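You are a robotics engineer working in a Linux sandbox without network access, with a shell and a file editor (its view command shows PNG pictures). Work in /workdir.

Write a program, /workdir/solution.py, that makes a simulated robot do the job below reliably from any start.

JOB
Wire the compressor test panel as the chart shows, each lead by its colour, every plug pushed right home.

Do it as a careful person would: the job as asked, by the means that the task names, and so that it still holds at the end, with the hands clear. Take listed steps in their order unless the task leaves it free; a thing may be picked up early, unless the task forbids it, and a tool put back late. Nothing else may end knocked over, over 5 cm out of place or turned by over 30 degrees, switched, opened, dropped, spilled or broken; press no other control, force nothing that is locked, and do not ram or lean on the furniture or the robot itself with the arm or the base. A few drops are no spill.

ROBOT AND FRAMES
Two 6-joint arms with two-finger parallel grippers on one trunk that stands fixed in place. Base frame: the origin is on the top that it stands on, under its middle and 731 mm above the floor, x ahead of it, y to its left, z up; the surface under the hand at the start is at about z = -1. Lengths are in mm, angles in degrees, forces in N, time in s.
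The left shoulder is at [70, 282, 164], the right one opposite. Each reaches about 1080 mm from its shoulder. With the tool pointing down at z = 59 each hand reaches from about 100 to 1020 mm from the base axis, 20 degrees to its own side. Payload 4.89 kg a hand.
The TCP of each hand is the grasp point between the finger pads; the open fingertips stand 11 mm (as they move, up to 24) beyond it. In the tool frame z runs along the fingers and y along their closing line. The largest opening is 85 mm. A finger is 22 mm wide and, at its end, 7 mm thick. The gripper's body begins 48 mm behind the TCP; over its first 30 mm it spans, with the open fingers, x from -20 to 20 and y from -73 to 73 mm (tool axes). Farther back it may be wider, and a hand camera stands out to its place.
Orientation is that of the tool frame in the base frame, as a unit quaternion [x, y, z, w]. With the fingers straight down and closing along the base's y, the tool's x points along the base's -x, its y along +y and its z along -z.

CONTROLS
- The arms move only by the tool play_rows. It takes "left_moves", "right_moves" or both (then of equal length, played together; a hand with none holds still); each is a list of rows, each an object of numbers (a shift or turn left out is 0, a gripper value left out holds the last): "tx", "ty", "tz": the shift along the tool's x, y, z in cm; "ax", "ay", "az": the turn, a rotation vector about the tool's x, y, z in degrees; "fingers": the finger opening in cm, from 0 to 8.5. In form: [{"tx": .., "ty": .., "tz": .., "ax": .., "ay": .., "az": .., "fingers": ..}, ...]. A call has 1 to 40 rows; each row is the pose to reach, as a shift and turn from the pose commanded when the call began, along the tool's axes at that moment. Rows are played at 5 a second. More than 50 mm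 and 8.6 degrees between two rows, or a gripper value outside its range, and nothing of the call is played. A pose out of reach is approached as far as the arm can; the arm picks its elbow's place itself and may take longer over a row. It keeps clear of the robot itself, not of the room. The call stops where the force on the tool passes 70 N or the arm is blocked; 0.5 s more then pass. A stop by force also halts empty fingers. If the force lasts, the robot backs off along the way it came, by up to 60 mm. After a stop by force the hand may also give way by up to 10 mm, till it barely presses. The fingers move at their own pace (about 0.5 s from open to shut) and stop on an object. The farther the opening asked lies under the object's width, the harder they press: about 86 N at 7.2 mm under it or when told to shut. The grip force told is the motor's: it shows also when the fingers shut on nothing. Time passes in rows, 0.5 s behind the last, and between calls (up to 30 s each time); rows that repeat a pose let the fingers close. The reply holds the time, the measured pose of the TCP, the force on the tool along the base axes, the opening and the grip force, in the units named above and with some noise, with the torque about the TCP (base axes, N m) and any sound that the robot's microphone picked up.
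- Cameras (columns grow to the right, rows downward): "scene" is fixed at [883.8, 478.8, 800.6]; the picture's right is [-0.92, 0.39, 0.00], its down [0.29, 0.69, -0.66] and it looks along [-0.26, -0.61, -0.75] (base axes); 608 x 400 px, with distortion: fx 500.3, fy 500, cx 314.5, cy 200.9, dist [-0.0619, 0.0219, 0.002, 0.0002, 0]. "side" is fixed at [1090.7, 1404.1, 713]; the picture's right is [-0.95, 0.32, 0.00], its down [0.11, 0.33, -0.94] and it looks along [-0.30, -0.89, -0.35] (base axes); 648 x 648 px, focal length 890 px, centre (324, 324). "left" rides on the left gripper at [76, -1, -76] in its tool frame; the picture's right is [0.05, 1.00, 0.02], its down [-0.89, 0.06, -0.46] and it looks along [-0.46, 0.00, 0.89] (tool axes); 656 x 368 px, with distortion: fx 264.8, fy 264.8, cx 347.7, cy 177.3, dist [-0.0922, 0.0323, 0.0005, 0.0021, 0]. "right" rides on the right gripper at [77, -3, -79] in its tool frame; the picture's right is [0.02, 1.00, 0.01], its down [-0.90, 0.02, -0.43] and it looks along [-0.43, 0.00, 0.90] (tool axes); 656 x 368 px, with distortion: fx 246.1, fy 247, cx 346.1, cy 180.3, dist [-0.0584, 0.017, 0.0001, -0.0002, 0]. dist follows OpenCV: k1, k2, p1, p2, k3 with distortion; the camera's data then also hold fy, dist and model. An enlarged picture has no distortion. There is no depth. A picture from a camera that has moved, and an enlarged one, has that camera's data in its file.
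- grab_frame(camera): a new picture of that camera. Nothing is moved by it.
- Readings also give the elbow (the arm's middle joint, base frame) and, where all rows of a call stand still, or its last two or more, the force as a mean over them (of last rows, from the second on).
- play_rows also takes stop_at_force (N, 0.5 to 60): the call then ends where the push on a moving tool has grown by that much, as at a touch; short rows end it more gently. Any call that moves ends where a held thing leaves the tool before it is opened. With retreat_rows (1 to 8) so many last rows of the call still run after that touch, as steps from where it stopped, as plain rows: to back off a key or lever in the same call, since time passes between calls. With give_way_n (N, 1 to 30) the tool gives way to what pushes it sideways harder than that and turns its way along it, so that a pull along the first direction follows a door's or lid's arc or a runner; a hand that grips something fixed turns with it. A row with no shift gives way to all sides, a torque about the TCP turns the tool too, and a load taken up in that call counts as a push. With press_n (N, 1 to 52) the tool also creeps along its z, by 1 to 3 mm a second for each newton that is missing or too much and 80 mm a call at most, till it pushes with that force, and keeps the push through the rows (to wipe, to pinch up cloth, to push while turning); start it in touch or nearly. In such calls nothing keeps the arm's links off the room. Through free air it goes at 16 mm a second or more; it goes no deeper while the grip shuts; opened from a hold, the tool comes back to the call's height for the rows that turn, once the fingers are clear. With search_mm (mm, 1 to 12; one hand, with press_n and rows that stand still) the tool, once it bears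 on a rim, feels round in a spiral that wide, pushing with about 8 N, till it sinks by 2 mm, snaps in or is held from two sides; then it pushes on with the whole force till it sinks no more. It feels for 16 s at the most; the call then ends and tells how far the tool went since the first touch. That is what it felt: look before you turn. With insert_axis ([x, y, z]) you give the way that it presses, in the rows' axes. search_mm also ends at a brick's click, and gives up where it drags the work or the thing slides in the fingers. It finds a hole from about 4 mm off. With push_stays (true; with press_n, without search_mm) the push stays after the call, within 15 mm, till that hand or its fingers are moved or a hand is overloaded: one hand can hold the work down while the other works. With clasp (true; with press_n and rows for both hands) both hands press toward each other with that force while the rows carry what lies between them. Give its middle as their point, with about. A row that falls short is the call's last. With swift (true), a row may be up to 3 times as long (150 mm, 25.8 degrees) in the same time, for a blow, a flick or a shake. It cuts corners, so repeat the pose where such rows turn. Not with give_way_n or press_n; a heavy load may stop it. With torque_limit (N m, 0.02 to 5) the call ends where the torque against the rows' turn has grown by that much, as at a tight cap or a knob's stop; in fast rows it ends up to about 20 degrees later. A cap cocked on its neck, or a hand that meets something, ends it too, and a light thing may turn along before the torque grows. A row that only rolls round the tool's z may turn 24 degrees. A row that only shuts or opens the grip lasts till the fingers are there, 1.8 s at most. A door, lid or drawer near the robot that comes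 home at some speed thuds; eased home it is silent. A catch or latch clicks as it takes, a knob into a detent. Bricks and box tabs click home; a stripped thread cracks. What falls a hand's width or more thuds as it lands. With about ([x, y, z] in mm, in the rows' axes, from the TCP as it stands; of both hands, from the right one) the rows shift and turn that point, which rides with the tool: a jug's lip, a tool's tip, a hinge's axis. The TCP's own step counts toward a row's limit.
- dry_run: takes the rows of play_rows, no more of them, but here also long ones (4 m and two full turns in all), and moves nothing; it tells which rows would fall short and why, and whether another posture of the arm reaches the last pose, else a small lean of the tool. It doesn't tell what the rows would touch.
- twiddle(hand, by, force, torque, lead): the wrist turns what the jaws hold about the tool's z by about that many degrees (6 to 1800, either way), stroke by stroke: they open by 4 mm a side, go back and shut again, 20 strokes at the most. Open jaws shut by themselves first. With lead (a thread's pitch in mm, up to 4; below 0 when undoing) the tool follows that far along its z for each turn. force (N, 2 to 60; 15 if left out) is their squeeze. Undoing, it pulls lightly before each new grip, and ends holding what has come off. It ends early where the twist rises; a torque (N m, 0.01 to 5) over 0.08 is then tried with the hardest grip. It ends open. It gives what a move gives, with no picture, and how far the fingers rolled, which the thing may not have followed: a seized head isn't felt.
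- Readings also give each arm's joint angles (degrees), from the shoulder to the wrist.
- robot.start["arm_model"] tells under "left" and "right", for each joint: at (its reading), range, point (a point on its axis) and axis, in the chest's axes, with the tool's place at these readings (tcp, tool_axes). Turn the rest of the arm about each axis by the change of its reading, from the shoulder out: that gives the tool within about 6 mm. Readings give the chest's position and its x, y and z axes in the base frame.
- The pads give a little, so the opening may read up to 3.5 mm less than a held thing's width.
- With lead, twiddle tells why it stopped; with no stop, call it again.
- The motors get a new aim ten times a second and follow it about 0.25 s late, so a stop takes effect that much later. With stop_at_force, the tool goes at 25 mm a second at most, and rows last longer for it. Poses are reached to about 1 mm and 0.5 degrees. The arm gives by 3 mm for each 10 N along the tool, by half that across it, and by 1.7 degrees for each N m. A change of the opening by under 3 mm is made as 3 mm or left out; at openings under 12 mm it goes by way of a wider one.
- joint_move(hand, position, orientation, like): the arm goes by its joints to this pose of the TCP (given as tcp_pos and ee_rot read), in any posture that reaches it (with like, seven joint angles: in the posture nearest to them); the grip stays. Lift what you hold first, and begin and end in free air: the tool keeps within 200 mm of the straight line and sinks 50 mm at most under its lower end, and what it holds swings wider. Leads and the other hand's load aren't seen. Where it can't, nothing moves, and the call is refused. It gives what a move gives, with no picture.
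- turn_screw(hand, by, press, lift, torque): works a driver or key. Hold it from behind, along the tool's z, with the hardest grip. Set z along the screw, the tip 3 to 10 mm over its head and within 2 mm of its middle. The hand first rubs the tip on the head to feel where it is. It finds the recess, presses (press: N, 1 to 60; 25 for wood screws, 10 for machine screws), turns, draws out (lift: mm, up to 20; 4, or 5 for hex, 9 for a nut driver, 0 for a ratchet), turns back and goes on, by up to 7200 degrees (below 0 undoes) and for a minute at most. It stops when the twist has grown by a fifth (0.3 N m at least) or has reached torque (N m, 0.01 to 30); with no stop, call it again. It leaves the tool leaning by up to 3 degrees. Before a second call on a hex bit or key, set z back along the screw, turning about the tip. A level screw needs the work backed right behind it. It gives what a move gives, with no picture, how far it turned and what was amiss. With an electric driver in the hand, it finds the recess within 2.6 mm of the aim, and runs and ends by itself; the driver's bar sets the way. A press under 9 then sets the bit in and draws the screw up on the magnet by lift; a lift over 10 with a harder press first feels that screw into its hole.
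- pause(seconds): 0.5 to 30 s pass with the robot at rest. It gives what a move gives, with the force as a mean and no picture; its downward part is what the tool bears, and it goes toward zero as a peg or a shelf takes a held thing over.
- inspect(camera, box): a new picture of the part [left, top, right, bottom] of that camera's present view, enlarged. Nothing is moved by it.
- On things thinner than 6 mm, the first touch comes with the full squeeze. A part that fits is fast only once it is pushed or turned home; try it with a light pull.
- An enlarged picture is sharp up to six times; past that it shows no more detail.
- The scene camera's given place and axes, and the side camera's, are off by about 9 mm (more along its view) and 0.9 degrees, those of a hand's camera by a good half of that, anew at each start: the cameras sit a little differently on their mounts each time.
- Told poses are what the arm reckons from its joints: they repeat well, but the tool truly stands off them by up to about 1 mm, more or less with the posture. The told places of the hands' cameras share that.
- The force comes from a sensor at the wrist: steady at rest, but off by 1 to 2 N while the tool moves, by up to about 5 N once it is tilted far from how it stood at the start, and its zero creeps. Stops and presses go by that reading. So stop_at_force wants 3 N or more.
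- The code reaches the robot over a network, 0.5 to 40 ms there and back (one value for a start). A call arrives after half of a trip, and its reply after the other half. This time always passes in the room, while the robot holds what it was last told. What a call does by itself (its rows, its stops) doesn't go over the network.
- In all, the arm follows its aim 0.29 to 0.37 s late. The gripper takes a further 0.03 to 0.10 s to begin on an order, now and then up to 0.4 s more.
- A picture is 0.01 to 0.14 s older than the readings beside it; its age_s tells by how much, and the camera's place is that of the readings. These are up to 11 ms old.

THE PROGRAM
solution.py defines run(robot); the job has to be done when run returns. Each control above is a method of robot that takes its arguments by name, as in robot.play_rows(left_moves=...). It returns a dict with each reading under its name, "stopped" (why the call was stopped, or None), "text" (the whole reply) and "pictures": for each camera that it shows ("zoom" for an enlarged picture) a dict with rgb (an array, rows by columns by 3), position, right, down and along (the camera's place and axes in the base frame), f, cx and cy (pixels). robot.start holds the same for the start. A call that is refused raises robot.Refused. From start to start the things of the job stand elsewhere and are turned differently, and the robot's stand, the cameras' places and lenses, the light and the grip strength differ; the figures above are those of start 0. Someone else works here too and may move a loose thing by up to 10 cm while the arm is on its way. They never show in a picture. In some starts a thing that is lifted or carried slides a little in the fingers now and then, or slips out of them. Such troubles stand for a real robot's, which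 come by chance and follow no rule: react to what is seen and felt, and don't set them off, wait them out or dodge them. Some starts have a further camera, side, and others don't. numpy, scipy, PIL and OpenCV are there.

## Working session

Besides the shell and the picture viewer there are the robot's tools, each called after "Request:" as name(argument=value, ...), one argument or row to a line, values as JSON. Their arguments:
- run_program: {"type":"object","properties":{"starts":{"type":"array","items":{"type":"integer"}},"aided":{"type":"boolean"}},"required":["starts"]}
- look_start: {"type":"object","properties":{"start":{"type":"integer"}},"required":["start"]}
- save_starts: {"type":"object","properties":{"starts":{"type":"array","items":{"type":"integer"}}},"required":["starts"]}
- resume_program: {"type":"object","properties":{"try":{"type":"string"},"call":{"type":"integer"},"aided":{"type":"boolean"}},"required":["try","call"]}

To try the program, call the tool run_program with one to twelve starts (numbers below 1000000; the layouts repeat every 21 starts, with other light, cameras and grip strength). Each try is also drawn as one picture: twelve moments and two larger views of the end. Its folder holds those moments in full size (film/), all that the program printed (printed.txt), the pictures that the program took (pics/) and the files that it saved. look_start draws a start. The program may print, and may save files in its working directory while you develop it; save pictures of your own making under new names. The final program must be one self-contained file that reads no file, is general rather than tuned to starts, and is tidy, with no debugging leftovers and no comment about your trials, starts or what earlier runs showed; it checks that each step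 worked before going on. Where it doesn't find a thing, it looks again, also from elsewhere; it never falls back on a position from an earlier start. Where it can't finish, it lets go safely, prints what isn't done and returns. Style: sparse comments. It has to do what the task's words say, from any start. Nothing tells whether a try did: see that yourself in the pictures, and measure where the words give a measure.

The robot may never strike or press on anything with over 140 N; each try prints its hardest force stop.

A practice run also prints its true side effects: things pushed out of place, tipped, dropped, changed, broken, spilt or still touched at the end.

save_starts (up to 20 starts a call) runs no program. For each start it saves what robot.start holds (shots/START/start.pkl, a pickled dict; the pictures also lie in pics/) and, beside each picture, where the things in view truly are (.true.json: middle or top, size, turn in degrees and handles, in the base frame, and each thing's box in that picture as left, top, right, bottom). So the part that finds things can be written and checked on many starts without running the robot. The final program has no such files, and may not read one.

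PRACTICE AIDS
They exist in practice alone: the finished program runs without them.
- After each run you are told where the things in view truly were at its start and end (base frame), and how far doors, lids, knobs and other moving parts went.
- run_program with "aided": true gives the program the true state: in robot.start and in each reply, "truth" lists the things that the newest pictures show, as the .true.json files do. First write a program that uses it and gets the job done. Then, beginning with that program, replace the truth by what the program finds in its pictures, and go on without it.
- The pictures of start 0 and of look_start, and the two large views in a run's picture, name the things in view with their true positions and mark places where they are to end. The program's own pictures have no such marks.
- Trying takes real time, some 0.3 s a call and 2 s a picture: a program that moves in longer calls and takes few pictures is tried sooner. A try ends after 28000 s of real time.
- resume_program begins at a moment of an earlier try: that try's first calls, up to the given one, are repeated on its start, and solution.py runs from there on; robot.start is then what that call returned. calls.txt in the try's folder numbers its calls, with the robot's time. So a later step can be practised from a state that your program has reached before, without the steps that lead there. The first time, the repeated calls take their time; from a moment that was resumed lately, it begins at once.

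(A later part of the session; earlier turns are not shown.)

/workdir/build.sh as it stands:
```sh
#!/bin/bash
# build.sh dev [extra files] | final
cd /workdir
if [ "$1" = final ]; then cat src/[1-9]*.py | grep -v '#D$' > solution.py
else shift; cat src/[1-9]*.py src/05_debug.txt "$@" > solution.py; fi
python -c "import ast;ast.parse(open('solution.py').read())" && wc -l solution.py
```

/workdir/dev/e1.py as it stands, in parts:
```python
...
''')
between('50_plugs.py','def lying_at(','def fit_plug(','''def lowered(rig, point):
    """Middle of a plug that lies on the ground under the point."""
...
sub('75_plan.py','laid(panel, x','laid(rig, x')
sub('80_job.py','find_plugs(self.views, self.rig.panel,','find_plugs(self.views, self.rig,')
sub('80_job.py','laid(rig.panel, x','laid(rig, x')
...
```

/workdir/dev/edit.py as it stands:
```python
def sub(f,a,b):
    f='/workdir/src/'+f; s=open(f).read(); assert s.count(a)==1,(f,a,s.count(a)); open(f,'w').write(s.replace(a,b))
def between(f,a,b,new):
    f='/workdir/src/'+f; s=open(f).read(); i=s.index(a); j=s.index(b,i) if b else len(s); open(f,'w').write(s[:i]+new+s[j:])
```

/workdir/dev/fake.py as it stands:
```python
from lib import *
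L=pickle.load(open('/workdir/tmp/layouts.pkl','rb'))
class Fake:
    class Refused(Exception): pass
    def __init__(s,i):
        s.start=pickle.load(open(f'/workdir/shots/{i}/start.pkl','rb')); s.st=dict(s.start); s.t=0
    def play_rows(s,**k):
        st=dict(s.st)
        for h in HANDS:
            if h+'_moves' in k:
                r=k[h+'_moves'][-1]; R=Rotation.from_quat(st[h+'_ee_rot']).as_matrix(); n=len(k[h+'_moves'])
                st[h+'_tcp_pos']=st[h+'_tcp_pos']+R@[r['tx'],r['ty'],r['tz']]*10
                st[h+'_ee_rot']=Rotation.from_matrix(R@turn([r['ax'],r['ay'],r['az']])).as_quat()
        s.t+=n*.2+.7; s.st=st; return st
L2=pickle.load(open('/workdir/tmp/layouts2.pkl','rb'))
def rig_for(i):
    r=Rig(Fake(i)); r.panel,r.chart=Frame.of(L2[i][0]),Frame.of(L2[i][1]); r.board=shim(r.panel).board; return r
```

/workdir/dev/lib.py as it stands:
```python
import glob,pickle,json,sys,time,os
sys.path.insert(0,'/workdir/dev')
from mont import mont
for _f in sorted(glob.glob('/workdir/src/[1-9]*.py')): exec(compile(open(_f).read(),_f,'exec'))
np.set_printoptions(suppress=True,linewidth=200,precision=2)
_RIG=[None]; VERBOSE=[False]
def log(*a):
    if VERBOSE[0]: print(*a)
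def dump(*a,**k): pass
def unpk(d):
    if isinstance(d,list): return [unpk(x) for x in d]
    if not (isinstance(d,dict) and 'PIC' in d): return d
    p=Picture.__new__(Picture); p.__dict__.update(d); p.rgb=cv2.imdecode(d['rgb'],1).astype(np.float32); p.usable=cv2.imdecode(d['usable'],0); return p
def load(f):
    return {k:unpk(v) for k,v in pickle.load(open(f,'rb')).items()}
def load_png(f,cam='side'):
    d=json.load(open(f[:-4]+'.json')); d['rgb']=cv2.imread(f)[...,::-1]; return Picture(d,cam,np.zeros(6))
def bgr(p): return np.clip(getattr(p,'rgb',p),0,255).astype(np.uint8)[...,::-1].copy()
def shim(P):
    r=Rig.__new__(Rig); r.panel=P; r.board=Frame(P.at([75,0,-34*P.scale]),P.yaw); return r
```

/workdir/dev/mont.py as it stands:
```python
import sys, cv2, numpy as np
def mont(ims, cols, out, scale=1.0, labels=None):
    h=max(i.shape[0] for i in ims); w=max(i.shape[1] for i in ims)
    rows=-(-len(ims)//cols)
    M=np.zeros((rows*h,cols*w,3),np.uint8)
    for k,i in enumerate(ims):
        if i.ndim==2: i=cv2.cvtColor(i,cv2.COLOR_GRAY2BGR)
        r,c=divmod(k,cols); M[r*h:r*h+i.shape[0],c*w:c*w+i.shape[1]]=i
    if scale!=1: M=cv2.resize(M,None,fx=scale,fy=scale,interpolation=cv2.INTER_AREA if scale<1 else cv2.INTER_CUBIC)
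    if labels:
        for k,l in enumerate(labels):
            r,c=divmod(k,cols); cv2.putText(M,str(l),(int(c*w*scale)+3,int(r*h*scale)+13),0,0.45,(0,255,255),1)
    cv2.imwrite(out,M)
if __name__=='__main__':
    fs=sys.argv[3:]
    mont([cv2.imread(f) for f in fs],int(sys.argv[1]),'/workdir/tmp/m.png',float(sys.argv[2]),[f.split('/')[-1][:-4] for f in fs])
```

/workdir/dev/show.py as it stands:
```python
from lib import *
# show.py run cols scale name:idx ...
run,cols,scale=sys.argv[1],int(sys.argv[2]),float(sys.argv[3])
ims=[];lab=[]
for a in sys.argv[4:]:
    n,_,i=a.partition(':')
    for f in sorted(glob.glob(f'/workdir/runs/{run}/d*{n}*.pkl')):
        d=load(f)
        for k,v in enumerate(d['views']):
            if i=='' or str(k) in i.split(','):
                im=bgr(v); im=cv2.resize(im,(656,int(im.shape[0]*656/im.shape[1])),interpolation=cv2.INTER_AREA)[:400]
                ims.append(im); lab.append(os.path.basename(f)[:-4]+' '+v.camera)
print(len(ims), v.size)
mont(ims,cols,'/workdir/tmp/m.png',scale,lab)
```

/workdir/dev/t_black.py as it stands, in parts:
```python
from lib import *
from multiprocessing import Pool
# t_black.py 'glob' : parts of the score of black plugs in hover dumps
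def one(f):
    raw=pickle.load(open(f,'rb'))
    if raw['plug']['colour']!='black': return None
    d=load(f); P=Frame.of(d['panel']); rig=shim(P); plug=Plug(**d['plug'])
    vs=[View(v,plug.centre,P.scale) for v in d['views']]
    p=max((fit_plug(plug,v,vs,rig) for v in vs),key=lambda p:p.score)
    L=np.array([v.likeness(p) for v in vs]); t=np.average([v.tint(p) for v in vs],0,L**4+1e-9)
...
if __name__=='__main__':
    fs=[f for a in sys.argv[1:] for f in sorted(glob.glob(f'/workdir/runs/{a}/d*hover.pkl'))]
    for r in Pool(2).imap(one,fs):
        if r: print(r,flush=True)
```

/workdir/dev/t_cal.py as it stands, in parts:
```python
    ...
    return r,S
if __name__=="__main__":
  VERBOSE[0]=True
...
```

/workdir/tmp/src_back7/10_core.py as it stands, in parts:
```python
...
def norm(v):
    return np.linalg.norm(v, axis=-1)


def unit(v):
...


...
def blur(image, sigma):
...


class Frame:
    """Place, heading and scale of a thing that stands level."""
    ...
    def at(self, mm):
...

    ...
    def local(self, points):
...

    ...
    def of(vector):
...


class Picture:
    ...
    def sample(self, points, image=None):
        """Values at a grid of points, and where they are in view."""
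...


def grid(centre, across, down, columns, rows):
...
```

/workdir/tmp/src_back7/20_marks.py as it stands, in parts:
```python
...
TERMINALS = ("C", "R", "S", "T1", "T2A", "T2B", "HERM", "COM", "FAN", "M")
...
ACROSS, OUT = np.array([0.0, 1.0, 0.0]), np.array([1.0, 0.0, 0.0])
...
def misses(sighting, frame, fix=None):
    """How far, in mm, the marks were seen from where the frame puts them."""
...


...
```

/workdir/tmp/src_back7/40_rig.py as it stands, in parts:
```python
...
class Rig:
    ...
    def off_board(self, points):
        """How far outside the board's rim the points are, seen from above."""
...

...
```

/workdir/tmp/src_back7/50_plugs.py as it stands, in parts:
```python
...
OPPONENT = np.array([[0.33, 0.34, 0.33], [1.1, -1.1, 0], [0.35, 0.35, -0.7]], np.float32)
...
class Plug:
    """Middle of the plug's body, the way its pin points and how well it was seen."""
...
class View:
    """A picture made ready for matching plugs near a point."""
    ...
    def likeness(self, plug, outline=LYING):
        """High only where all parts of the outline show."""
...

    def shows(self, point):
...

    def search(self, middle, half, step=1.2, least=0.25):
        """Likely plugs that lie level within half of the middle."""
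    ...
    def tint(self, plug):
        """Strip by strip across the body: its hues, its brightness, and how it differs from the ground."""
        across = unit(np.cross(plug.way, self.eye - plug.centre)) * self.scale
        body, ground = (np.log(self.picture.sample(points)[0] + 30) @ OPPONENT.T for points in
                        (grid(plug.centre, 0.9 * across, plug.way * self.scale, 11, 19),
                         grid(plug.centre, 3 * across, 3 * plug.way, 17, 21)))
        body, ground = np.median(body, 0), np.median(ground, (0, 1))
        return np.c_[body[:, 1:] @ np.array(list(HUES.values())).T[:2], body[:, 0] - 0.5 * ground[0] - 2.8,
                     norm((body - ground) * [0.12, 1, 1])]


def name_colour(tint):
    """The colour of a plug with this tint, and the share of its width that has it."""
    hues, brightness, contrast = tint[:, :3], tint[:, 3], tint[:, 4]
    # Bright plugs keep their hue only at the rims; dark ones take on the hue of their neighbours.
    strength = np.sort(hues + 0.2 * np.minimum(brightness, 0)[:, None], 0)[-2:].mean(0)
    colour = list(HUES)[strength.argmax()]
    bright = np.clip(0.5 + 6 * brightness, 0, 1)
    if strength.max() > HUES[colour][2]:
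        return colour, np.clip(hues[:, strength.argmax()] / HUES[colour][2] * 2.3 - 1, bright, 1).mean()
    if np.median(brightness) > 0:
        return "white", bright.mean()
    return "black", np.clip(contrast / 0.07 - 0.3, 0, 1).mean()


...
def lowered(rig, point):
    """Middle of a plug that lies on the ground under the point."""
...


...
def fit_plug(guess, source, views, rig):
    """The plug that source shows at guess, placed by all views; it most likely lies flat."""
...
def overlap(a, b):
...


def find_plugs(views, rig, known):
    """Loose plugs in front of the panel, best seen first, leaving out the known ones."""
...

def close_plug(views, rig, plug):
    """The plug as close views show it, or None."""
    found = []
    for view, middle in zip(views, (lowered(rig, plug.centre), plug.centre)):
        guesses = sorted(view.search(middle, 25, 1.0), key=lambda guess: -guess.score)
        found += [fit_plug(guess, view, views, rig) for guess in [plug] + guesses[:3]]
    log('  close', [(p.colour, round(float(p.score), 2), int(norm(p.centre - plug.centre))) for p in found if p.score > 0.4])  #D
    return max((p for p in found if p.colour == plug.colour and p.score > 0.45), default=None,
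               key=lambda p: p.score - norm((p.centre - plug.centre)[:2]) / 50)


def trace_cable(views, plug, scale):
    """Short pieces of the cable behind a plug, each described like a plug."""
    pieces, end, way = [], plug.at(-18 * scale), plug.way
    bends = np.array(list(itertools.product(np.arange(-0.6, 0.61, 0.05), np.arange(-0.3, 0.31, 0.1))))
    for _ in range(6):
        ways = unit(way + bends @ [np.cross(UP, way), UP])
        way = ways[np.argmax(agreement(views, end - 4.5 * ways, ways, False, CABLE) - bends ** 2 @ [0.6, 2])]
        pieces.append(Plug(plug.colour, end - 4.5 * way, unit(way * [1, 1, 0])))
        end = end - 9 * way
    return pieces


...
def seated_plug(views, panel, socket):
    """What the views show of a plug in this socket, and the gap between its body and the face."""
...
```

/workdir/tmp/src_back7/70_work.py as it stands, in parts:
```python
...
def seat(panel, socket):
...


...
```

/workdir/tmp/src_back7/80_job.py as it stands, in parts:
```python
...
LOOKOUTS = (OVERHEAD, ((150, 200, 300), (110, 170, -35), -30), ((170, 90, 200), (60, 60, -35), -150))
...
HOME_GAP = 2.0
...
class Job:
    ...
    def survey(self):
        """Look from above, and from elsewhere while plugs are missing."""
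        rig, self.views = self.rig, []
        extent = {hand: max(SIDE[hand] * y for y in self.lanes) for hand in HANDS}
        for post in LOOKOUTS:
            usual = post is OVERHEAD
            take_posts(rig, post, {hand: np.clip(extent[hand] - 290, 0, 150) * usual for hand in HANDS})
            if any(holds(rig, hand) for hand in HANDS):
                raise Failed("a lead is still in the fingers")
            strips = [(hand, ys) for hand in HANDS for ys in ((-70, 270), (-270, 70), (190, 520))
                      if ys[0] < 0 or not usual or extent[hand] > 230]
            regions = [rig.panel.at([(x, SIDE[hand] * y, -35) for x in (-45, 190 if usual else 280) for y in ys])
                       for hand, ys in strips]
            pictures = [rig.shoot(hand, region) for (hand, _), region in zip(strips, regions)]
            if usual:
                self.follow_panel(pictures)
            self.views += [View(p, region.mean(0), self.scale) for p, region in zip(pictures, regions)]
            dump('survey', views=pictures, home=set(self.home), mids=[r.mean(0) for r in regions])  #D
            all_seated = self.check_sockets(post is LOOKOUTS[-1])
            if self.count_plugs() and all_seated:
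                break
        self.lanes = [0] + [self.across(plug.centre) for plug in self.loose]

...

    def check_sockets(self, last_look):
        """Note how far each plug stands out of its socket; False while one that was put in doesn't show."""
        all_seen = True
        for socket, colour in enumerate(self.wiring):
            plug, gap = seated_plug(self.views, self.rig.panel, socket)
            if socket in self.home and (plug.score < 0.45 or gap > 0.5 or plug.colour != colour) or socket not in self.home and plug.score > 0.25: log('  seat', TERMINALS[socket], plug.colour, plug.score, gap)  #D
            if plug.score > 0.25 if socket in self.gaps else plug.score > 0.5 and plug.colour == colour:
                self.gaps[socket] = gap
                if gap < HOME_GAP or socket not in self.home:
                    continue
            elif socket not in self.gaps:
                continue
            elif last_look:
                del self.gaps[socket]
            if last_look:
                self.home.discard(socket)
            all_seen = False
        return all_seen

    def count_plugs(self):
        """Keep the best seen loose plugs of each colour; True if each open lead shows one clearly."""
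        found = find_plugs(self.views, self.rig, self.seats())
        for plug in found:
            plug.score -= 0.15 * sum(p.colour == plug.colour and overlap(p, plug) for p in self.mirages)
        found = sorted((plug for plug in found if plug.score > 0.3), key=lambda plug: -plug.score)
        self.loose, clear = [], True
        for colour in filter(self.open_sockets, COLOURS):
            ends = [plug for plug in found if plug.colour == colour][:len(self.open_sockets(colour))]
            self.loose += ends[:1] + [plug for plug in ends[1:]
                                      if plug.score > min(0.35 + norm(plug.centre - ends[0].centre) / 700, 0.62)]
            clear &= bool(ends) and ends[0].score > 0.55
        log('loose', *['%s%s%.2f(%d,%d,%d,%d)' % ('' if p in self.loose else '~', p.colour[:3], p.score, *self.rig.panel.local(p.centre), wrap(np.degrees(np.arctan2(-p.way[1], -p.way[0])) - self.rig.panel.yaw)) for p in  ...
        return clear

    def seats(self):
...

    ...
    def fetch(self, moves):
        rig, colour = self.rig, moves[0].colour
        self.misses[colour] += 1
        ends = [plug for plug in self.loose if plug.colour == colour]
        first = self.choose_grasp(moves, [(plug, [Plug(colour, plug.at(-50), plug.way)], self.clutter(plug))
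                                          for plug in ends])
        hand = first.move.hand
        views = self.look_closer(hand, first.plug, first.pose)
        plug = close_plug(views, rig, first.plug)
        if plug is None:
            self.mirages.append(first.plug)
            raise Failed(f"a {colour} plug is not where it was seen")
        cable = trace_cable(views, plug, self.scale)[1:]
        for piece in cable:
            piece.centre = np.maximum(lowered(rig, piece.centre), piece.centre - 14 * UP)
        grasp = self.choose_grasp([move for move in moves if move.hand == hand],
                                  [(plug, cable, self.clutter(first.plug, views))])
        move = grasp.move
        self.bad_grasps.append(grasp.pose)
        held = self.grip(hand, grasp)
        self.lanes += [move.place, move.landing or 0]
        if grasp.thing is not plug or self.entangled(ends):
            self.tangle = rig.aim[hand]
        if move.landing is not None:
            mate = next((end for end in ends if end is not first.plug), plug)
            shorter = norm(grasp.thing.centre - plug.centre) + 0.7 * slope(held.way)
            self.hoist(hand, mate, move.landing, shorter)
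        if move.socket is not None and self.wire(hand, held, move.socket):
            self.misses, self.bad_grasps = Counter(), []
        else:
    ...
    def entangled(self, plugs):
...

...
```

```bash
cd /workdir/dev && cat > t_sep.py <<'EOF'
# t_sep.py variant : scores of true and false plugs in first-look surveys
from lib import *
import lib
from multiprocessing import Pool
cv2.setNumThreads(1)
W=['black','red','yellow','black','red','blue','yellow','blue','white','white']
def edges_b(rgb,sigma,lum=1.0,floor=2e-5,k=5):
    fine = blur(cv2.transform(np.log(rgb + 30), OPPONENT*np.float32([[lum],[1],[1]])), sigma)
    band = fine - 0.9 * blur(fine, 2.5 * sigma)
    gx, gy = (cv2.Sobel(band, -1, dx, 1 - dx, scale=sigma / 8) for dx in (1, 0))
    xx, yy, xy = (cv2.transform(a * b, np.ones((1, 3))) for a, b in ((gx, gx), (gy, gy), (gx, gy)))
    energy = xx + yy
    level = 0.6 * energy + 0.8 * blur(energy, 2.2 * sigma) + k * np.median(energy[::4, ::4]) + floor
    return np.dstack([(yy - xx) / level, -2 * xy / level])
def one(f):
    d=load(f); P=Frame.of(d['panel']); rig=shim(P)
    vs=[View(v,m,P.scale) for v,m in zip(d['views'],d['mids'])]
    ps=find_plugs(vs,rig,[seat(P,k) for k in d['home']])
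    return f,d['home'],[(p.colour,p.score,P.local(p.centre)) for p in ps]
def firsts():
    fs=[]
    for r in sorted(glob.glob('/workdir/runs/03[89]*')+glob.glob('/workdir/runs/041*')):
        if r.endswith(('106','101')): continue
        ds=sorted(glob.glob(r+'/d*.pkl'))[:43]
        a=[b for a,b in zip(ds,ds[1:]) if 'survey' in b and 'survey' not in a]
        fs+=a if r.endswith('108') else a[1::3]
    return fs
if __name__=='__main__':
    name=sys.argv[1]
    if len(sys.argv)>2:
        args=[float(x) for x in sys.argv[2:]]; lib.sharp_edges=lambda rgb,s: edges_b(rgb,s,*args)
    pickle.dump(Pool(2).map(one,firsts()),open(f'/workdir/tmp/sep_{name}.pkl','wb'))
EOF
cat > t_sep2.py <<'EOF'
import pickle,sys,numpy as np
np.set_printoptions(precision=2,suppress=True,linewidth=200)
W=['black','red','yellow','black','red','blue','yellow','blue','white','white']
for name in sys.argv[1:]:
    R=pickle.load(open(f'/workdir/tmp/sep_{name}.pkl','rb')); print(name,len(R))
    for c in ('black','white','red'):
        top,sec,fp=[],[],[]
        for f,home,ps in R:
            n=sum(W[k]==c and k not in home for k in range(10)); s=[p[1] for p in ps if p[0]==c]+[0]*3
            if n: top.append(s[0])
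            if n==2: sec.append(s[1])
            fp.append(s[n])
        print(' ',c,'top',np.percentile(top,[0,3,10,50]),'second',np.percentile(sec,[0,3,10,50]),'false',np.percentile(fp,[50,75,90,97,100]))
EOF
python - <<'EOF'
from lib import *
for f in ['041_start108/d043_hover','041_start108/d042_survey','041_start104/d021_hover','039_start100/d016_hover']:
    p=load('/workdir/runs/'+f+'.pkl')['views'][-1]; s=0.9
    fine=blur(cv2.transform(np.log(p.rgb+30),OPPONENT),s); band=fine-0.9*blur(fine,2.5*s)
    gx,gy=(cv2.Sobel(band,-1,dx,1-dx,scale=s/8) for dx in (1,0)); print(f,np.median(gx*gx+gy*gy,(0,1))*1e6)
EOF
time python t_sep.py old; python t_sep2.py old
```

```text
041_start108/d043_hover [24.69 12.03  4.28]
041_start108/d042_survey [37.64 15.22  5.28]
041_start104/d021_hover [14.19  8.34  2.36]
039_start100/d016_hover [17.92  9.34  3.05]
Still running in the background as job /tmp/bash_jobs.1000/27352b5c95f3 (pid 15062).
```

```bash
cat /tmp/bash_jobs.1000/27352b5c95f3/stdout /tmp/bash_jobs.1000/27352b5c95f3/stderr | tail -12
```

```text
041_start108/d043_hover [24.69 12.03  4.28]
041_start108/d042_survey [37.64 15.22  5.28]
041_start104/d021_hover [14.19  8.34  2.36]
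039_start100/d016_hover [17.92  9.34  3.05]
old 139
  black top [0.51 0.53 0.55 0.68] second [0.   0.43 0.49 0.63] false [0.4  0.44 0.47 0.51 0.59]
  white top [0.74 0.75 0.8  0.89] second [0.58 0.6  0.75 0.85] false [0.   0.   0.   0.37 0.71]
  red top [0.76 0.78 0.81 0.85] second [0.67 0.71 0.75 0.81] false [0.   0.   0.41 0.5  0.69]

real	10m8.001s
user	19m15.862s
sys	0m4.031s
```

```bash
cd /workdir/dev && cat > t_sep3.py <<'EOF'
from lib import *
W=['black','red','yellow','black','red','blue','yellow','blue','white','white']
R=pickle.load(open(f'/workdir/tmp/sep_{sys.argv[1]}.pkl','rb'))
F=[];T=[]
for f,home,ps in R:
    n=sum(W[k]=='black' and k not in home for k in range(10)); b=[p for p in ps if p[0]=='black']
    F+=[(p[1],f,p[2]) for p in b[n:n+1]]; T+=[(p[1],f,p[2]) for p in b[:n]]
F.sort(key=lambda x:-x[0]); T.sort(key=lambda x:x[0])
ims=[];lab=[]
for s,f,c in F[:28]+T[:12]:
    d=load(f); P=Frame.of(d['panel']); pt=P.at(c)
    vs=[v for v in d['views'] if v.sample(pt[None,None])[1].all()]
    ims.append(np.hstack([bgr(v.sample(grid(pt,P.axes@ACROSS*0.6,P.axes@OUT*0.6,100,130))[0]) for v in (vs[0],vs[-1])])); lab.append('%s %.2f %d,%d,%d'%(f.split('start')[1].split('/')[0],s,*c))
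mont(ims,7,'/workdir/tmp/m.png',1.0,lab)
EOF
python t_sep3.py old
```

```text
(no output)
```

View /workdir/tmp/m.png

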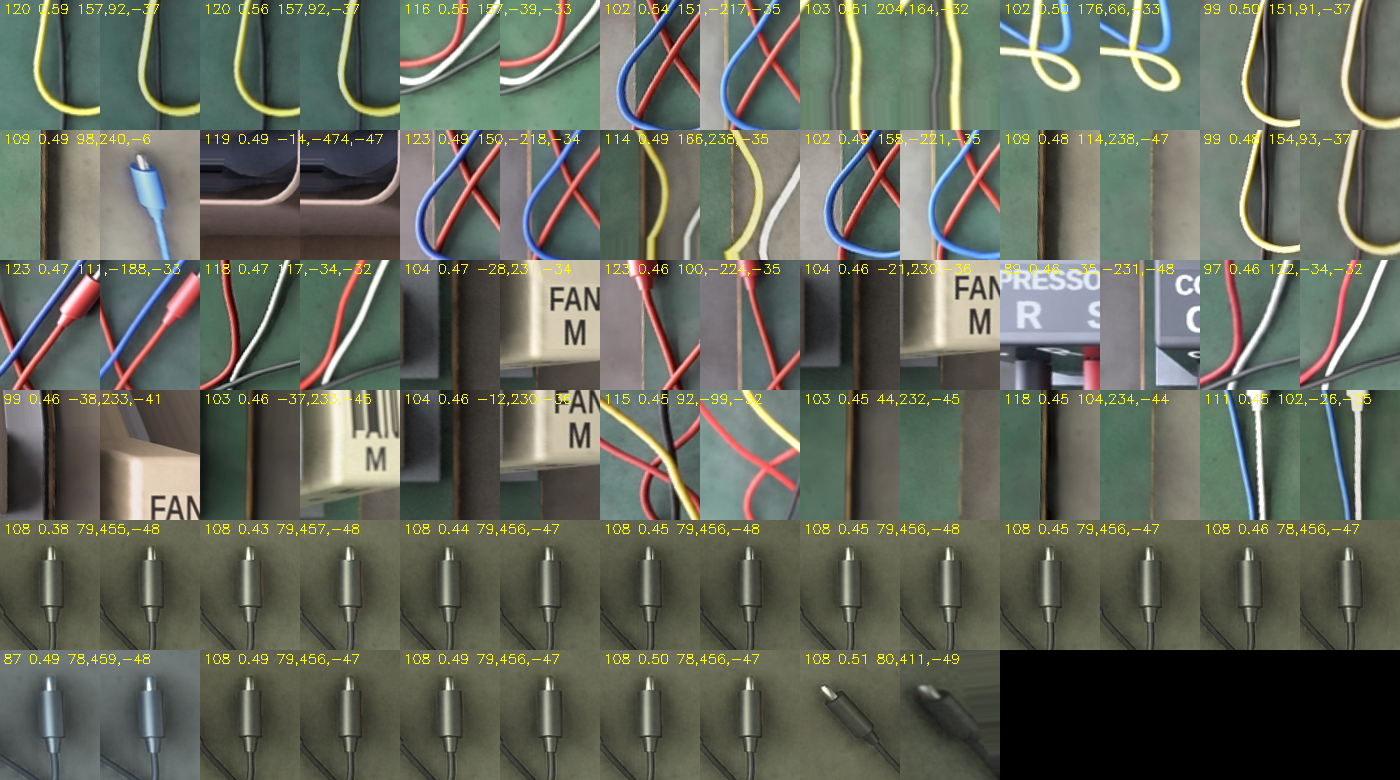

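```bash
cd /workdir/dev && cat > t_sep4.py <<'EOF'
from lib import *
from multiprocessing import Pool
cv2.setNumThreads(1)
W=['black','red','yellow','black','red','blue','yellow','blue','white','white']
def patches(view,plug):
    across = unit(np.cross(plug.way, view.eye - plug.centre)) * view.scale
    return [np.log(view.picture.sample(points)[0] + 30) @ OPPONENT.T for points in
                        (grid(plug.centre, 0.9 * across, plug.way * view.scale, 11, 19), grid(plug.centre, 3 * across, 3 * plug.way, 17, 21))]
def one(a):
    f,home,ps=a; n=sum(W[k]=='black' and k not in home for k in range(10)); b=[p for p in ps if p[0]=='black'][:n+2]
    if not b: return []
    d=load(f); P=Frame.of(d['panel']); rig=shim(P); vs=[View(v,m,P.scale) for v,m in zip(d['views'],d['mids'])]; out=[]
    for i,(c,s,loc) in enumerate(b):
        pt=P.at(loc); gs=[(g,v) for v in vs if v.shows(pt) for g in v.search(pt,6)]
        fits=[fit_plug(g,v,vs,rig) for g,v in sorted(gs,key=lambda x:-x[0].score)[:2]]
        fits=[p for p in fits if p.colour=='black']
        if not fits: continue
        p=max(fits,key=lambda p:p.score); us=[v for v in vs if v.shows(p.centre)]
        if us: out.append((f,i<n,p.score,P.local(p.centre),rig.off_board(p.centre),[v.likeness(p) for v in us],[patches(v,p) for v in us]))
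    for k in (0,3):
        if k in home:
            p,_=seated_plug(vs,P,k); us=[v for v in vs if v.shows(p.centre)]
            if us: out.append((f,2,p.score,P.local(p.centre),rig.off_board(p.centre),[v.likeness(p) for v in us],[patches(v,p) for v in us]))
    return out
if __name__=='__main__':
    R=pickle.load(open('/workdir/tmp/sep_old.pkl','rb'))
    pickle.dump([x for r in Pool(2).map(one,R) for x in r],open('/workdir/tmp/blacks.pkl','wb'))
EOF
time python t_sep4.py; cat > t_sep5.py <<'EOF'
from lib import *
B=pickle.load(open('/workdir/tmp/blacks.pkl','rb'))
def stats(fn,name):
    v=np.array([fn(b) for b in B]); kind=np.array([int(b[1]) for b in B]); off=np.array([b[4]>0 for b in B])
    print(name,'\n  true on',np.percentile(v[(kind==1)&~off],[0,2,10,50]),'off',np.percentile(v[(kind==1)&off],[0,5,20,50]),'seated',np.percentile(v[kind==2],[0,2,10,50]),'false',np.percentile(v[kind==0],[25,50,90,97,100]))
    return v
stats(lambda b:b[2],'old')
def like(b): L=np.array(b[5]); return 0.75*L.max()+0.25*L.mean()
stats(like,'likeness')
def feat(b,fn): return np.average([fn(*p) for p in b[6]],0,np.array(b[5])**4+1e-9)
def spread(body,ground): return norm(body[...,1:]-np.median(body[...,1:],(0,1))).mean(0)
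def contrast(body,ground): return norm((np.median(body,0)-np.median(ground,(0,1)))*[0.12,1,1])
def whole(body,ground): return norm((np.median(body,(0,1))-np.median(ground,(0,1)))*[0.12,1,1])
if __name__=='__main__':
  stats(lambda b:-feat(b,spread).mean(),'spread')
  stats(lambda b:feat(b,whole),'whole')
  for lo,hi in ((0.05,0.15),(0.07,0.2),(0.04,0.2)):
    def sc(b):
        even=np.clip((hi-feat(b,spread))/(hi-lo),0,1); c=np.clip(feat(b,contrast)/0.07-0.3,0,1) if b[4]<5 else 1
        return like(b)*min(0.3+0.8*(even*c).mean(),1)
    stats(sc,(lo,hi))
EOF
python t_sep5.py
```

```text
old 
  true on [0.47 0.52 0.57 0.66] off [0.38 0.45 0.54 0.65] seated [0.43 0.45 0.5  0.58] false [0.38 0.41 0.48 0.51 0.67]
likeness 
  true on [0.46 0.51 0.57 0.66] off [0.45 0.55 0.61 0.69] seated [0.49 0.5  0.55 0.6 ] false [0.38 0.41 0.49 0.57 0.67]
spread 
  true on [-0.07 -0.06 -0.04 -0.02] off [-0.05 -0.04 -0.03 -0.02] seated [-0.12 -0.12 -0.1  -0.08] false [-0.12 -0.1  -0.06 -0.04 -0.03]
whole 
  true on [0.11 0.12 0.13 0.15] off [0.05 0.05 0.06 0.08] seated [0.03 0.04 0.05 0.09] false [0.06 0.08 0.17 0.19 0.26]
(0.05, 0.15) 
  true on [0.46 0.51 0.57 0.66] off [0.45 0.55 0.61 0.69] seated [0.33 0.36 0.37 0.42] false [0.24 0.28 0.39 0.41 0.6 ]
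(0.07, 0.2) 
  true on [0.46 0.51 0.57 0.66] off [0.45 0.55 0.61 0.69] seated [0.38 0.39 0.42 0.49] false [0.28 0.32 0.42 0.45 0.65]
(0.04, 0.2) 
  true on [0.46 0.51 0.57 0.66] off [0.45 0.55 0.61 0.69] seated [0.37 0.38 0.39 0.45] false [0.26 0.3  0.39 0.42 0.63]
real	0m48.065s
user	1m29.900s
sys	0m1.960s
```

```bash
cd /workdir/dev && cat > t_sep6.py <<'EOF'
from t_sep5 import *
inv=np.linalg.inv(OPPONENT)
def im(b):
    body=b[6][int(np.argmax(b[5]))][0]; return cv2.resize(bgr(np.exp(body@inv.T)-30),None,fx=5,fy=5,interpolation=cv2.INTER_NEAREST)
for lo,hi,w in ((0.04,0.12,0.001),(0.04,0.12,0.06),(0.04,0.14,0.06),(0.05,0.15,0.06)):
    def sc(b):
        even=np.clip((hi-feat(b,spread))/(hi-lo),0,1); c=np.clip(feat(b,whole)/w,0,1)
        return like(b)*min(0.3+0.8*(even*c).mean(),1)
    v=stats(sc,(lo,hi,w))
o=np.argsort(-v)
S=[i for i in o if B[i][1]==2][::2][:20]+[i for i in o if B[i][1]==0][:20]+[i for i in o if B[i][1]==1][-20:]
mont([im(B[i]) for i in S],20,'/workdir/tmp/m.png',1.0,['%d %.2f'%(B[i][1],v[i]) for i in S])
EOF
python t_sep6.py | tail -8
```

```text
(0.04, 0.12, 0.001) 
  true on [0.46 0.5  0.55 0.66] off [0.45 0.55 0.61 0.68] seated [0.3  0.33 0.36 0.45] false [0.24 0.29 0.38 0.5  0.63]
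(0.04, 0.12, 0.06) 
  true on [0.46 0.5  0.55 0.66] off [0.45 0.53 0.6  0.68] seated [0.3  0.33 0.36 0.44] false [0.23 0.28 0.38 0.41 0.57]
(0.04, 0.14, 0.06) 
  true on [0.46 0.51 0.56 0.66] off [0.45 0.53 0.6  0.68] seated [0.32 0.36 0.38 0.45] false [0.24 0.3  0.39 0.42 0.58]
(0.05, 0.15, 0.06) 
  true on [0.46 0.51 0.57 0.66] off [0.45 0.53 0.6  0.69] seated [0.36 0.38 0.41 0.48] false [0.26 0.31 0.4  0.43 0.6 ]
```

View /workdir/tmp/m.png

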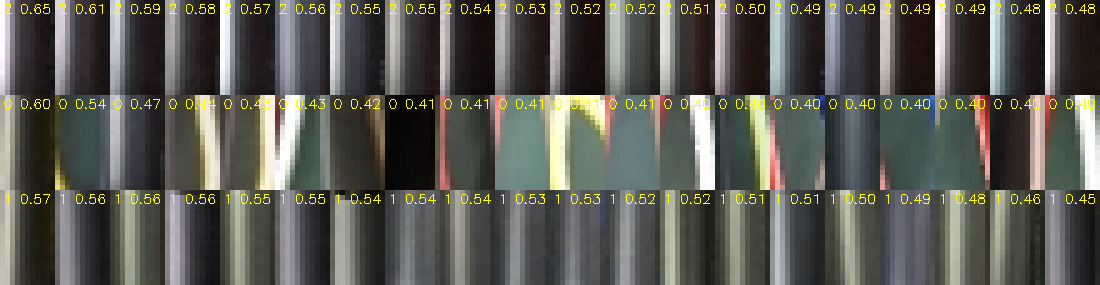

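```bash
cd /workdir/dev && cat > t_sep7.py <<'EOF'
from t_sep5 import *
def spread2(body,ground): return (norm(body[...,1:]-np.median(body[...,1:],(0,1)))*np.exp(body[...,0])/130).mean(0)
def spread3(body,ground):
    w=np.exp(body[...,0]-np.median(body[...,0])); return (norm(body[...,1:]-np.average(body[...,1:].reshape(-1,2),0,w.ravel()**2))*w).mean(0)
def along(body,ground): return norm((body-np.median(body,0))*[0.5,1,1]).mean(0)
def both(body,ground): return 0.6*spread2(body,ground)+along(body,ground)
def mc(body,ground): return contrast(body,ground).mean()
for fn in (spread2,along,both):
  stats(lambda b:-10*feat(b,fn).mean(),fn.__name__)
stats(lambda b:feat(b,mc),'mc')
for fn,lo,hi in ((spread2,.04,.12),(spread2,.05,.15),(along,0.025,0.07),(both,0.05,0.13)):
    def sc(b):
        even=np.clip((hi-feat(b,fn).mean())/(hi-lo),0,1); c=np.clip(feat(b,contrast)/0.045,0,1).mean()
        return like(b)*min(0.3+0.8*(even*c),1)
    v=stats(sc,(fn.__name__,lo,hi))
EOF
python t_sep7.py | tail -16
```

```text
spread2 
  true on [-0.38 -0.3  -0.23 -0.15] off [-0.33 -0.3  -0.22 -0.16] seated [-0.9  -0.81 -0.76 -0.53] false [-1.24 -0.78 -0.39 -0.26 -0.09]
along 
  true on [-0.5  -0.32 -0.25 -0.19] off [-0.57 -0.25 -0.19 -0.17] seated [-0.55 -0.5  -0.42 -0.33] false [-0.79 -0.52 -0.24 -0.17 -0.12]
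both 
  true on [-0.69 -0.46 -0.39 -0.28] off [-0.66 -0.4  -0.34 -0.26] seated [-0.99 -0.9  -0.83 -0.67] false [-1.49 -0.99 -0.55 -0.48 -0.33]
mc 
  true on [0.13 0.13 0.14 0.16] off [0.06 0.06 0.06 0.09] seated [0.08 0.08 0.09 0.13] false [0.11 0.13 0.18 0.24 0.3 ]
('spread2', 0.04, 0.12) 
  true on [0.46 0.51 0.57 0.66] off [0.45 0.55 0.61 0.69] seated [0.38 0.42 0.45 0.54] false [0.15 0.28 0.41 0.46 0.67]
('spread2', 0.05, 0.15) 
  true on [0.46 0.51 0.57 0.66] off [0.45 0.55 0.61 0.69] seated [0.49 0.49 0.52 0.58] false [0.21 0.34 0.43 0.48 0.67]
('along', 0.025, 0.07) 
  true on [0.35 0.47 0.57 0.66] off [0.32 0.53 0.61 0.69] seated [0.37 0.39 0.47 0.56] false [0.15 0.24 0.41 0.46 0.67]
('both', 0.05, 0.13) 
  true on [0.46 0.49 0.57 0.66] off [0.45 0.55 0.61 0.69] seated [0.4  0.43 0.46 0.54] false [0.14 0.24 0.4  0.44 0.67]
```

```bash
cd /workdir/dev && python - <<'EOF'
from edit import *
sub('50_plugs.py','''        """Strip by strip across the body: its hues, its brightness, and how it differs from the ground."""
''','''        """Strip by strip across the body: its hues, brightness, contrast to the ground and spread of hue."""
''')
sub('50_plugs.py','''        body, ground = np.median(body, 0), np.median(ground, (0, 1))
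''','''        spread = np.mean(norm((body - np.median(body, (0, 1)))[..., 1:]) * np.exp(body[..., 0]), 0)
        body, ground = np.median(body, 0), np.median(ground, (0, 1))
''')
sub('50_plugs.py','''                     norm((body - ground) * [0.12, 1, 1])]''','''                     norm((body - ground) * [0.12, 1, 1]), spread]''')
sub('50_plugs.py','''    hues, brightness, contrast = tint[:, :3], tint[:, 3], tint[:, 4]
''','''    hues, (brightness, contrast, spread) = tint[:, :3], tint[:, 3:].T
''')
sub('50_plugs.py','''    return "black", np.clip(contrast / 0.07 - 0.3, 0, 1).mean()
''','''    return "black", np.clip(contrast / 0.045, 0, 1).mean() * np.interp(spread.mean(), (6, 17), (1, 0))
''')
between('50_plugs.py','def close_plug(','def trace_cable','''def close_plug(views, rig, plug, known):
    """What close views show of the plug, leaving out the known ones."""
    found = [Plug(plug.colour, plug.centre, plug.way)]
    for view, middle in zip(views, (lowered(rig, plug.centre), plug.centre)):
        guesses = sorted(view.search(middle, 25, 1.0), key=lambda guess: -guess.score)
        found += [fit_plug(guess, view, views, rig) for guess in [plug] + guesses[:3]]
    log('  close', [(p.colour, round(float(p.score), 2), int(norm(p.centre - plug.centre))) for p in found if p.score > 0.3])  #D
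    return max((p for p in found if p.colour == plug.colour and not any(overlap(p, other) for other in known)),
               key=lambda p: (p.score > 0.45, p.score - norm((p.centre - plug.centre)[:2]) / 50))


''')
sub('80_job.py','''        plug = close_plug(views, rig, first.plug)
        if plug is None:
            self.mirages.append(first.plug)
''','''        plug = close_plug(views, rig, first.plug, self.seats())
        if plug.score < np.interp(self.misses[colour], (1, 4), (0.45, 0.3)):
            self.mirages.append((first.plug, min(0.5 - plug.score, 0.22)))
''')
sub('80_job.py','''            plug.score -= 0.15 * sum(p.colour == plug.colour and overlap(p, plug) for p in self.mirages)
        found = sorted((plug for plug in found if plug.score > 0.3), key=lambda plug: -plug.score)
''','''            plug.score -= sum(doubt for p, doubt in self.mirages if p.colour == plug.colour and overlap(p, plug))
        found = sorted((plug for plug in found if plug.score > 0.27), key=lambda plug: -plug.score)
''')
sub('80_job.py','''self.entangled(ends):''','''self.entangled([plug, *ends]):''')
sub('80_job.py','''        rig, self.views = self.rig, []
        extent =''','''        rig, self.views, confirmed = self.rig, [], set()
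        extent =''')
sub('80_job.py','''            all_seated = self.check_sockets(post is LOOKOUTS[-1])
            if self.count_plugs() and all_seated:
''','''            confirmed |= {socket for socket in range(len(TERMINALS))
                          if socket not in confirmed and self.check_socket(socket, post is LOOKOUTS[-1])}
            if self.count_plugs() and confirmed >= self.gaps.keys():
''')
between('80_job.py','    def check_sockets(','    def count_plugs','''    def check_socket(self, socket, last_look):
        """Note how far a plug stands out of the socket; True if one sits there as it was left."""
        plug, gap = seated_plug(self.views, self.rig.panel, socket)
        if socket in self.home and (plug.score < 0.45 or gap > 0.5 or plug.colour != self.wiring[socket]) or socket not in self.home and plug.score > 0.25: log('  seat', TERMINALS[socket], plug.colour, plug.score, gap)  #D
        if plug.score > 0.25 if socket in self.gaps else plug.score > 0.45 and plug.colour == self.wiring[socket]:
            self.gaps[socket] = gap
            if gap < HOME_GAP or socket not in self.home:
                return True
        elif last_look:
            self.gaps.pop(socket, None)
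        if last_look:
            self.home.discard(socket)
        return False

''')
EOF
cd .. && grep -h ' seat ' runs/03[5-9]*/log.txt runs/04*/log.txt | awk '{print $4,$5,$6}' | sort -k3,3n | head -30 | tr '\n' ';'; echo; ./build.sh dev; cd dev; python t_black.py 041_start108; grep -n 'close_plug\|check_sockets\|mirages' *.py | grep -v '^t_sep' | head
```

```text
C black 0.26;C black 0.26;C black 0.26;C black 0.27;C black 0.27;C black 0.28;C black 0.28;C black 0.28;M black 0.28;HERM white 0.29;HERM white 0.35;T1 black 0.36;T1 black 0.39;C black 0.4;T1 black 0.4;T1 black 0.4;C black 0.41;R red 0.41;R red 0.41;T1 black 0.41;T1 black 0.41;T1 black 0.41;C black 0.42;R red 0.42;R red 0.42;R red 0.42;R red 0.42;T1 black 0.42;T1 black 0.42;T1 black 0.42;
2108 solution.py
041_start108/d004 surv 0.55 close 0.62 L [0.6  0.61] black 1.00 at [ 94  72 -37]
041_start108/d040 surv 0.55 close 0.78 L [0.79 0.7 ] black 1.00 at [ 82 412 -49]
041_start108/d043 surv 0.66 close 0.52 L [0.53 0.5 ] black 1.00 at [  98 -287  -45]
041_start108/d047 surv 0.45 close 0.08 L [0.09 0.01] black 0.79 at [   4 -208  -36]
041_start108/d053 surv 0.67 close 0.36 L [0.36 0.33] black 0.99 at [  25 -274  -48]
041_start108/d063 surv 0.42 close 0.47 L [0.36 0.49] black 0.97 at [  26 -276  -46]
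041_start108/d067 surv 0.41 close 0.32 L [0.11 0.42] black 0.68 at [ 39 198 -23]
041_start108/d083 surv 0.39 close 0.04 L [0.01 0.05] black 0.75 at [   4 -199  -34]
e1.py:43:sub('50_plugs.py','def close_plug(views, panel, plug):','def close_plug(views, rig, plug):')
e1.py:63:sub('80_job.py','close_plug(views, rig.panel,','close_plug(views, rig,')
main_hoist.py:28:        seen = close_plug(views, rig.panel, plug)
t_flow.py:14:lib.close_plug=lambda v,P,p:p; lib.trace_cable=lambda v,p,s:[Plug(p.colour,p.at(-a),p.way) for a in (26,35,44,53,62)]
```

```bash
cd /workdir/dev && sed -i 's/lib.close_plug=lambda v,P,p:p/lib.close_plug=lambda v,P,p,k:p/' t_flow.py && python show.py 041_start108 2 1.0 053_hover 052_survey:3,4; grep -h ' seat ' ../runs/03[5-9]*/log.txt ../runs/04*/log.txt /dev/null -H | awk '$6<0.36' | cut -c1-90
```

```text
4 [656 373]
../runs/037_start78/log.txt:261.4 633   seat C black 0.28 0.86
../runs/037_start78/log.txt:295.3 715   seat C black 0.27 0.9
../runs/037_start78/log.txt:340.4 857   seat C black 0.26 0.85
../runs/037_start78/log.txt:376.7 948   seat C black 0.28 0.75
../runs/037_start78/log.txt:427.4 1083   seat C black 0.26 0.87
../runs/037_start78/log.txt:465.9 1198   seat C black 0.28 0.64
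../runs/037_start78/log.txt:514.6 1302   seat C black 0.27 0.81
../runs/038_start86/log.txt:306.9 831   seat C black 0.26 2.12
../runs/038_start99/log.txt:45.7 227   seat HERM white 0.35 2.53
../runs/039_start20/log.txt:168.8 477   seat M black 0.28 6.42
../runs/041_start120/log.txt:46.8 214   seat HERM white 0.29 -0.39
```

View /workdir/tmp/m.png

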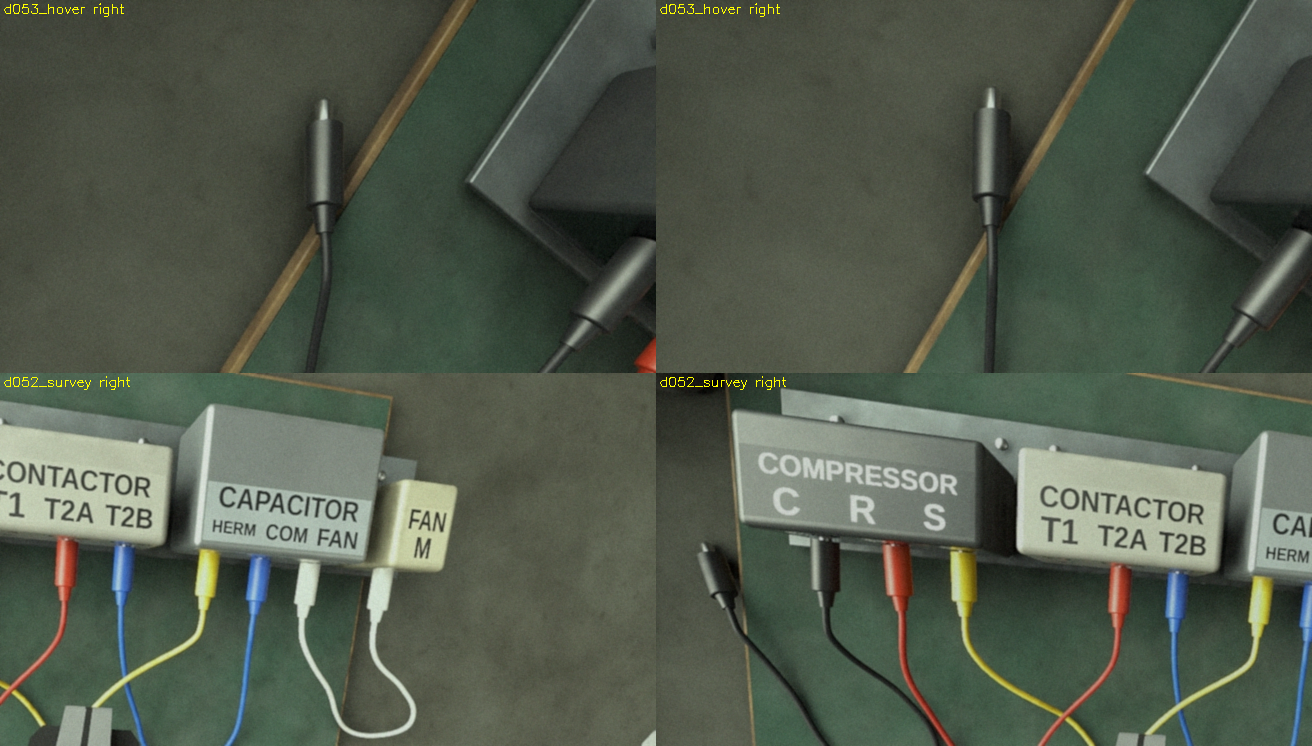

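```bash
cd /workdir/dev && cat > t_black2.py <<'EOF'
from t_sep import *
V=[(1,1,5,2e-5),(1.35,1,5,2e-5),(1,1,2.5,1e-5),(1.3,1,3,1e-5),(1.6,1,3,1e-5)]
def two(f):
    raw=pickle.load(open(f,'rb'))
    if raw['plug']['colour']!='black': return None
    d=load(f); P=Frame.of(d['panel']); rig=shim(P); plug=Plug(**d['plug']); out=[]; c0=None
    for m,lum,k,fl in V:
        lib.sharp_edges=lambda rgb,s: edges_b(rgb,s*m if s>0.8 else s,lum,fl,k)
        vs=[View(v,plug.centre,P.scale) for v in d['views']]
        p=max((fit_plug(plug,v,vs,rig) for v in vs),key=lambda p:p.score); c0=p.centre if c0 is None else c0
        out.append((p.score,norm(p.centre-c0),np.mean([(v.busy>0.3).mean() for v in vs])))
    return f[14:-10],vs[0].density,np.array(out)
if __name__=='__main__':
    fs=[f for a in sys.argv[1:] for f in sorted(glob.glob(f'/workdir/runs/{a}/d*hover.pkl')) if '106' not in f]
    R=[r for r in Pool(2).imap(two,fs) if r]; R.sort(key=lambda r:r[2][0,0])
    for r in R[:14]: print(r[0],round(r[1],1),r[2][:,0],r[2][1:,1])
    A=np.array([r[2] for r in R[6:]]); print(np.median(A,0).T, np.percentile(A[:,:,1],90,0))
EOF
time python t_black2.py '041*' '039*'
```

```text
041_start108/d083 2.8 [0.04 0.04 0.05 0.05 0.05] [0.   4.75 1.98 1.98]
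041_start108/d047 2.8 [0.08 0.08 0.1  0.1  0.1 ] [0.   0.45 0.11 0.11]
041_start108/d067 2.8 [0.32 0.32 0.36 0.35 0.35] [0.   0.54 0.66 0.66]
041_start108/d053 2.8 [0.36 0.36 0.41 0.42 0.42] [0.   0.24 0.22 0.22]
041_start108/d063 2.8 [0.47 0.47 0.5  0.52 0.52] [0.   0.5  0.25 0.25]
041_start108/d043 2.9 [0.52 0.52 0.56 0.56 0.56] [0.   0.09 0.17 0.17]
041_start104/d021 3.0 [0.56 0.56 0.64 0.6  0.6 ] [0.   1.26 0.1  0.1 ]
041_start104/d018 2.9 [0.6  0.6  0.62 0.63 0.63] [0.   0.12 0.04 0.04]
041_start108/d004 2.8 [0.62 0.62 0.71 0.64 0.64] [0.   0.71 0.13 0.13]
039_start100/d016 2.9 [0.63 0.63 0.67 0.66 0.66] [0.   0.26 0.33 0.33]
039_start115/d013 2.8 [0.65 0.65 0.7  0.7  0.7 ] [0.   0.25 0.37 0.37]
041_start110/d023 2.9 [0.66 0.66 0.69 0.7  0.7 ] [0.   0.52 0.17 0.17]
041_start119/d034 2.9 [0.66 0.66 0.72 0.71 0.71] [0.   0.05 0.05 0.05]
041_start122/d016 3.0 [0.67 0.67 0.7  0.67 0.67] [0.   0.07 0.06 0.06]
[[0.75 0.75 0.77 0.76 0.76]
 [0.   0.   0.17 0.14 0.15]
 [0.1  0.1  0.11 0.11 0.11]] [0.   0.05 0.46 0.35 0.37]
real	0m14.519s
user	0m26.695s
sys	0m0.912s
```

```bash
cd /workdir/dev && sed -i 's/s\*m if s>0.8 else s/s*m/' t_black2.py && python t_black2.py '041*' '039*'
```

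```text
041_start108/d083 2.8 [0.04 0.05 0.05 0.05 0.05] [1.38 4.75 7.77 2.09]
041_start108/d047 2.8 [0.08 0.08 0.1  0.11 0.12] [0.12 0.45 0.41 0.59]
041_start108/d067 2.8 [0.32 0.37 0.36 0.43 0.49] [ 0.86  0.54 13.92 13.97]
041_start108/d053 2.8 [0.36 0.46 0.41 0.48 0.53] [2.66 0.24 2.7  2.61]
041_start108/d063 2.8 [0.47 0.52 0.5  0.56 0.57] [0.63 0.5  0.18 0.62]
041_start108/d043 2.9 [0.52 0.57 0.56 0.59 0.62] [0.27 0.09 0.33 0.37]
041_start104/d021 3.0 [0.56 0.64 0.64 0.66 0.71] [0.4  1.26 0.2  0.67]
041_start104/d018 2.9 [0.6  0.64 0.62 0.67 0.69] [0.39 0.12 0.46 0.34]
041_start108/d004 2.8 [0.62 0.68 0.71 0.69 0.72] [0.06 0.71 0.08 0.09]
039_start100/d016 2.9 [0.63 0.67 0.67 0.71 0.73] [0.22 0.26 0.42 0.16]
039_start115/d013 2.8 [0.65 0.71 0.7  0.75 0.75] [0.08 0.25 0.09 0.14]
041_start110/d023 2.9 [0.66 0.69 0.69 0.75 0.79] [0.6  0.52 0.56 0.47]
041_start119/d034 2.9 [0.66 0.75 0.72 0.77 0.83] [0.45 0.05 0.32 0.62]
041_start122/d016 3.0 [0.67 0.7  0.7  0.72 0.73] [0.26 0.07 0.19 0.27]
[[0.75 0.78 0.77 0.79 0.79]
 [0.   0.2  0.17 0.2  0.33]
 [0.1  0.12 0.11 0.12 0.14]] [0.   0.53 0.46 0.46 0.62]
```

```bash
cd /workdir/dev && python t_flow.py 3 2>&1 | tail -5; cd .. && ./build.sh dev; df -h /workdir | tail -1; du -sh runs
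```

```text
3 cpu 41 sim 358 bla/l>460 yel/l>280 whi/rM whi/rFAN blu/rCOM blu/rT2B yel/rHERM yel/rS red/rT2A red/lR bla/lC bla/rT1
2108 solution.py
/dev/vda        252G   11G   71G  13% /
8.7G	runs
```

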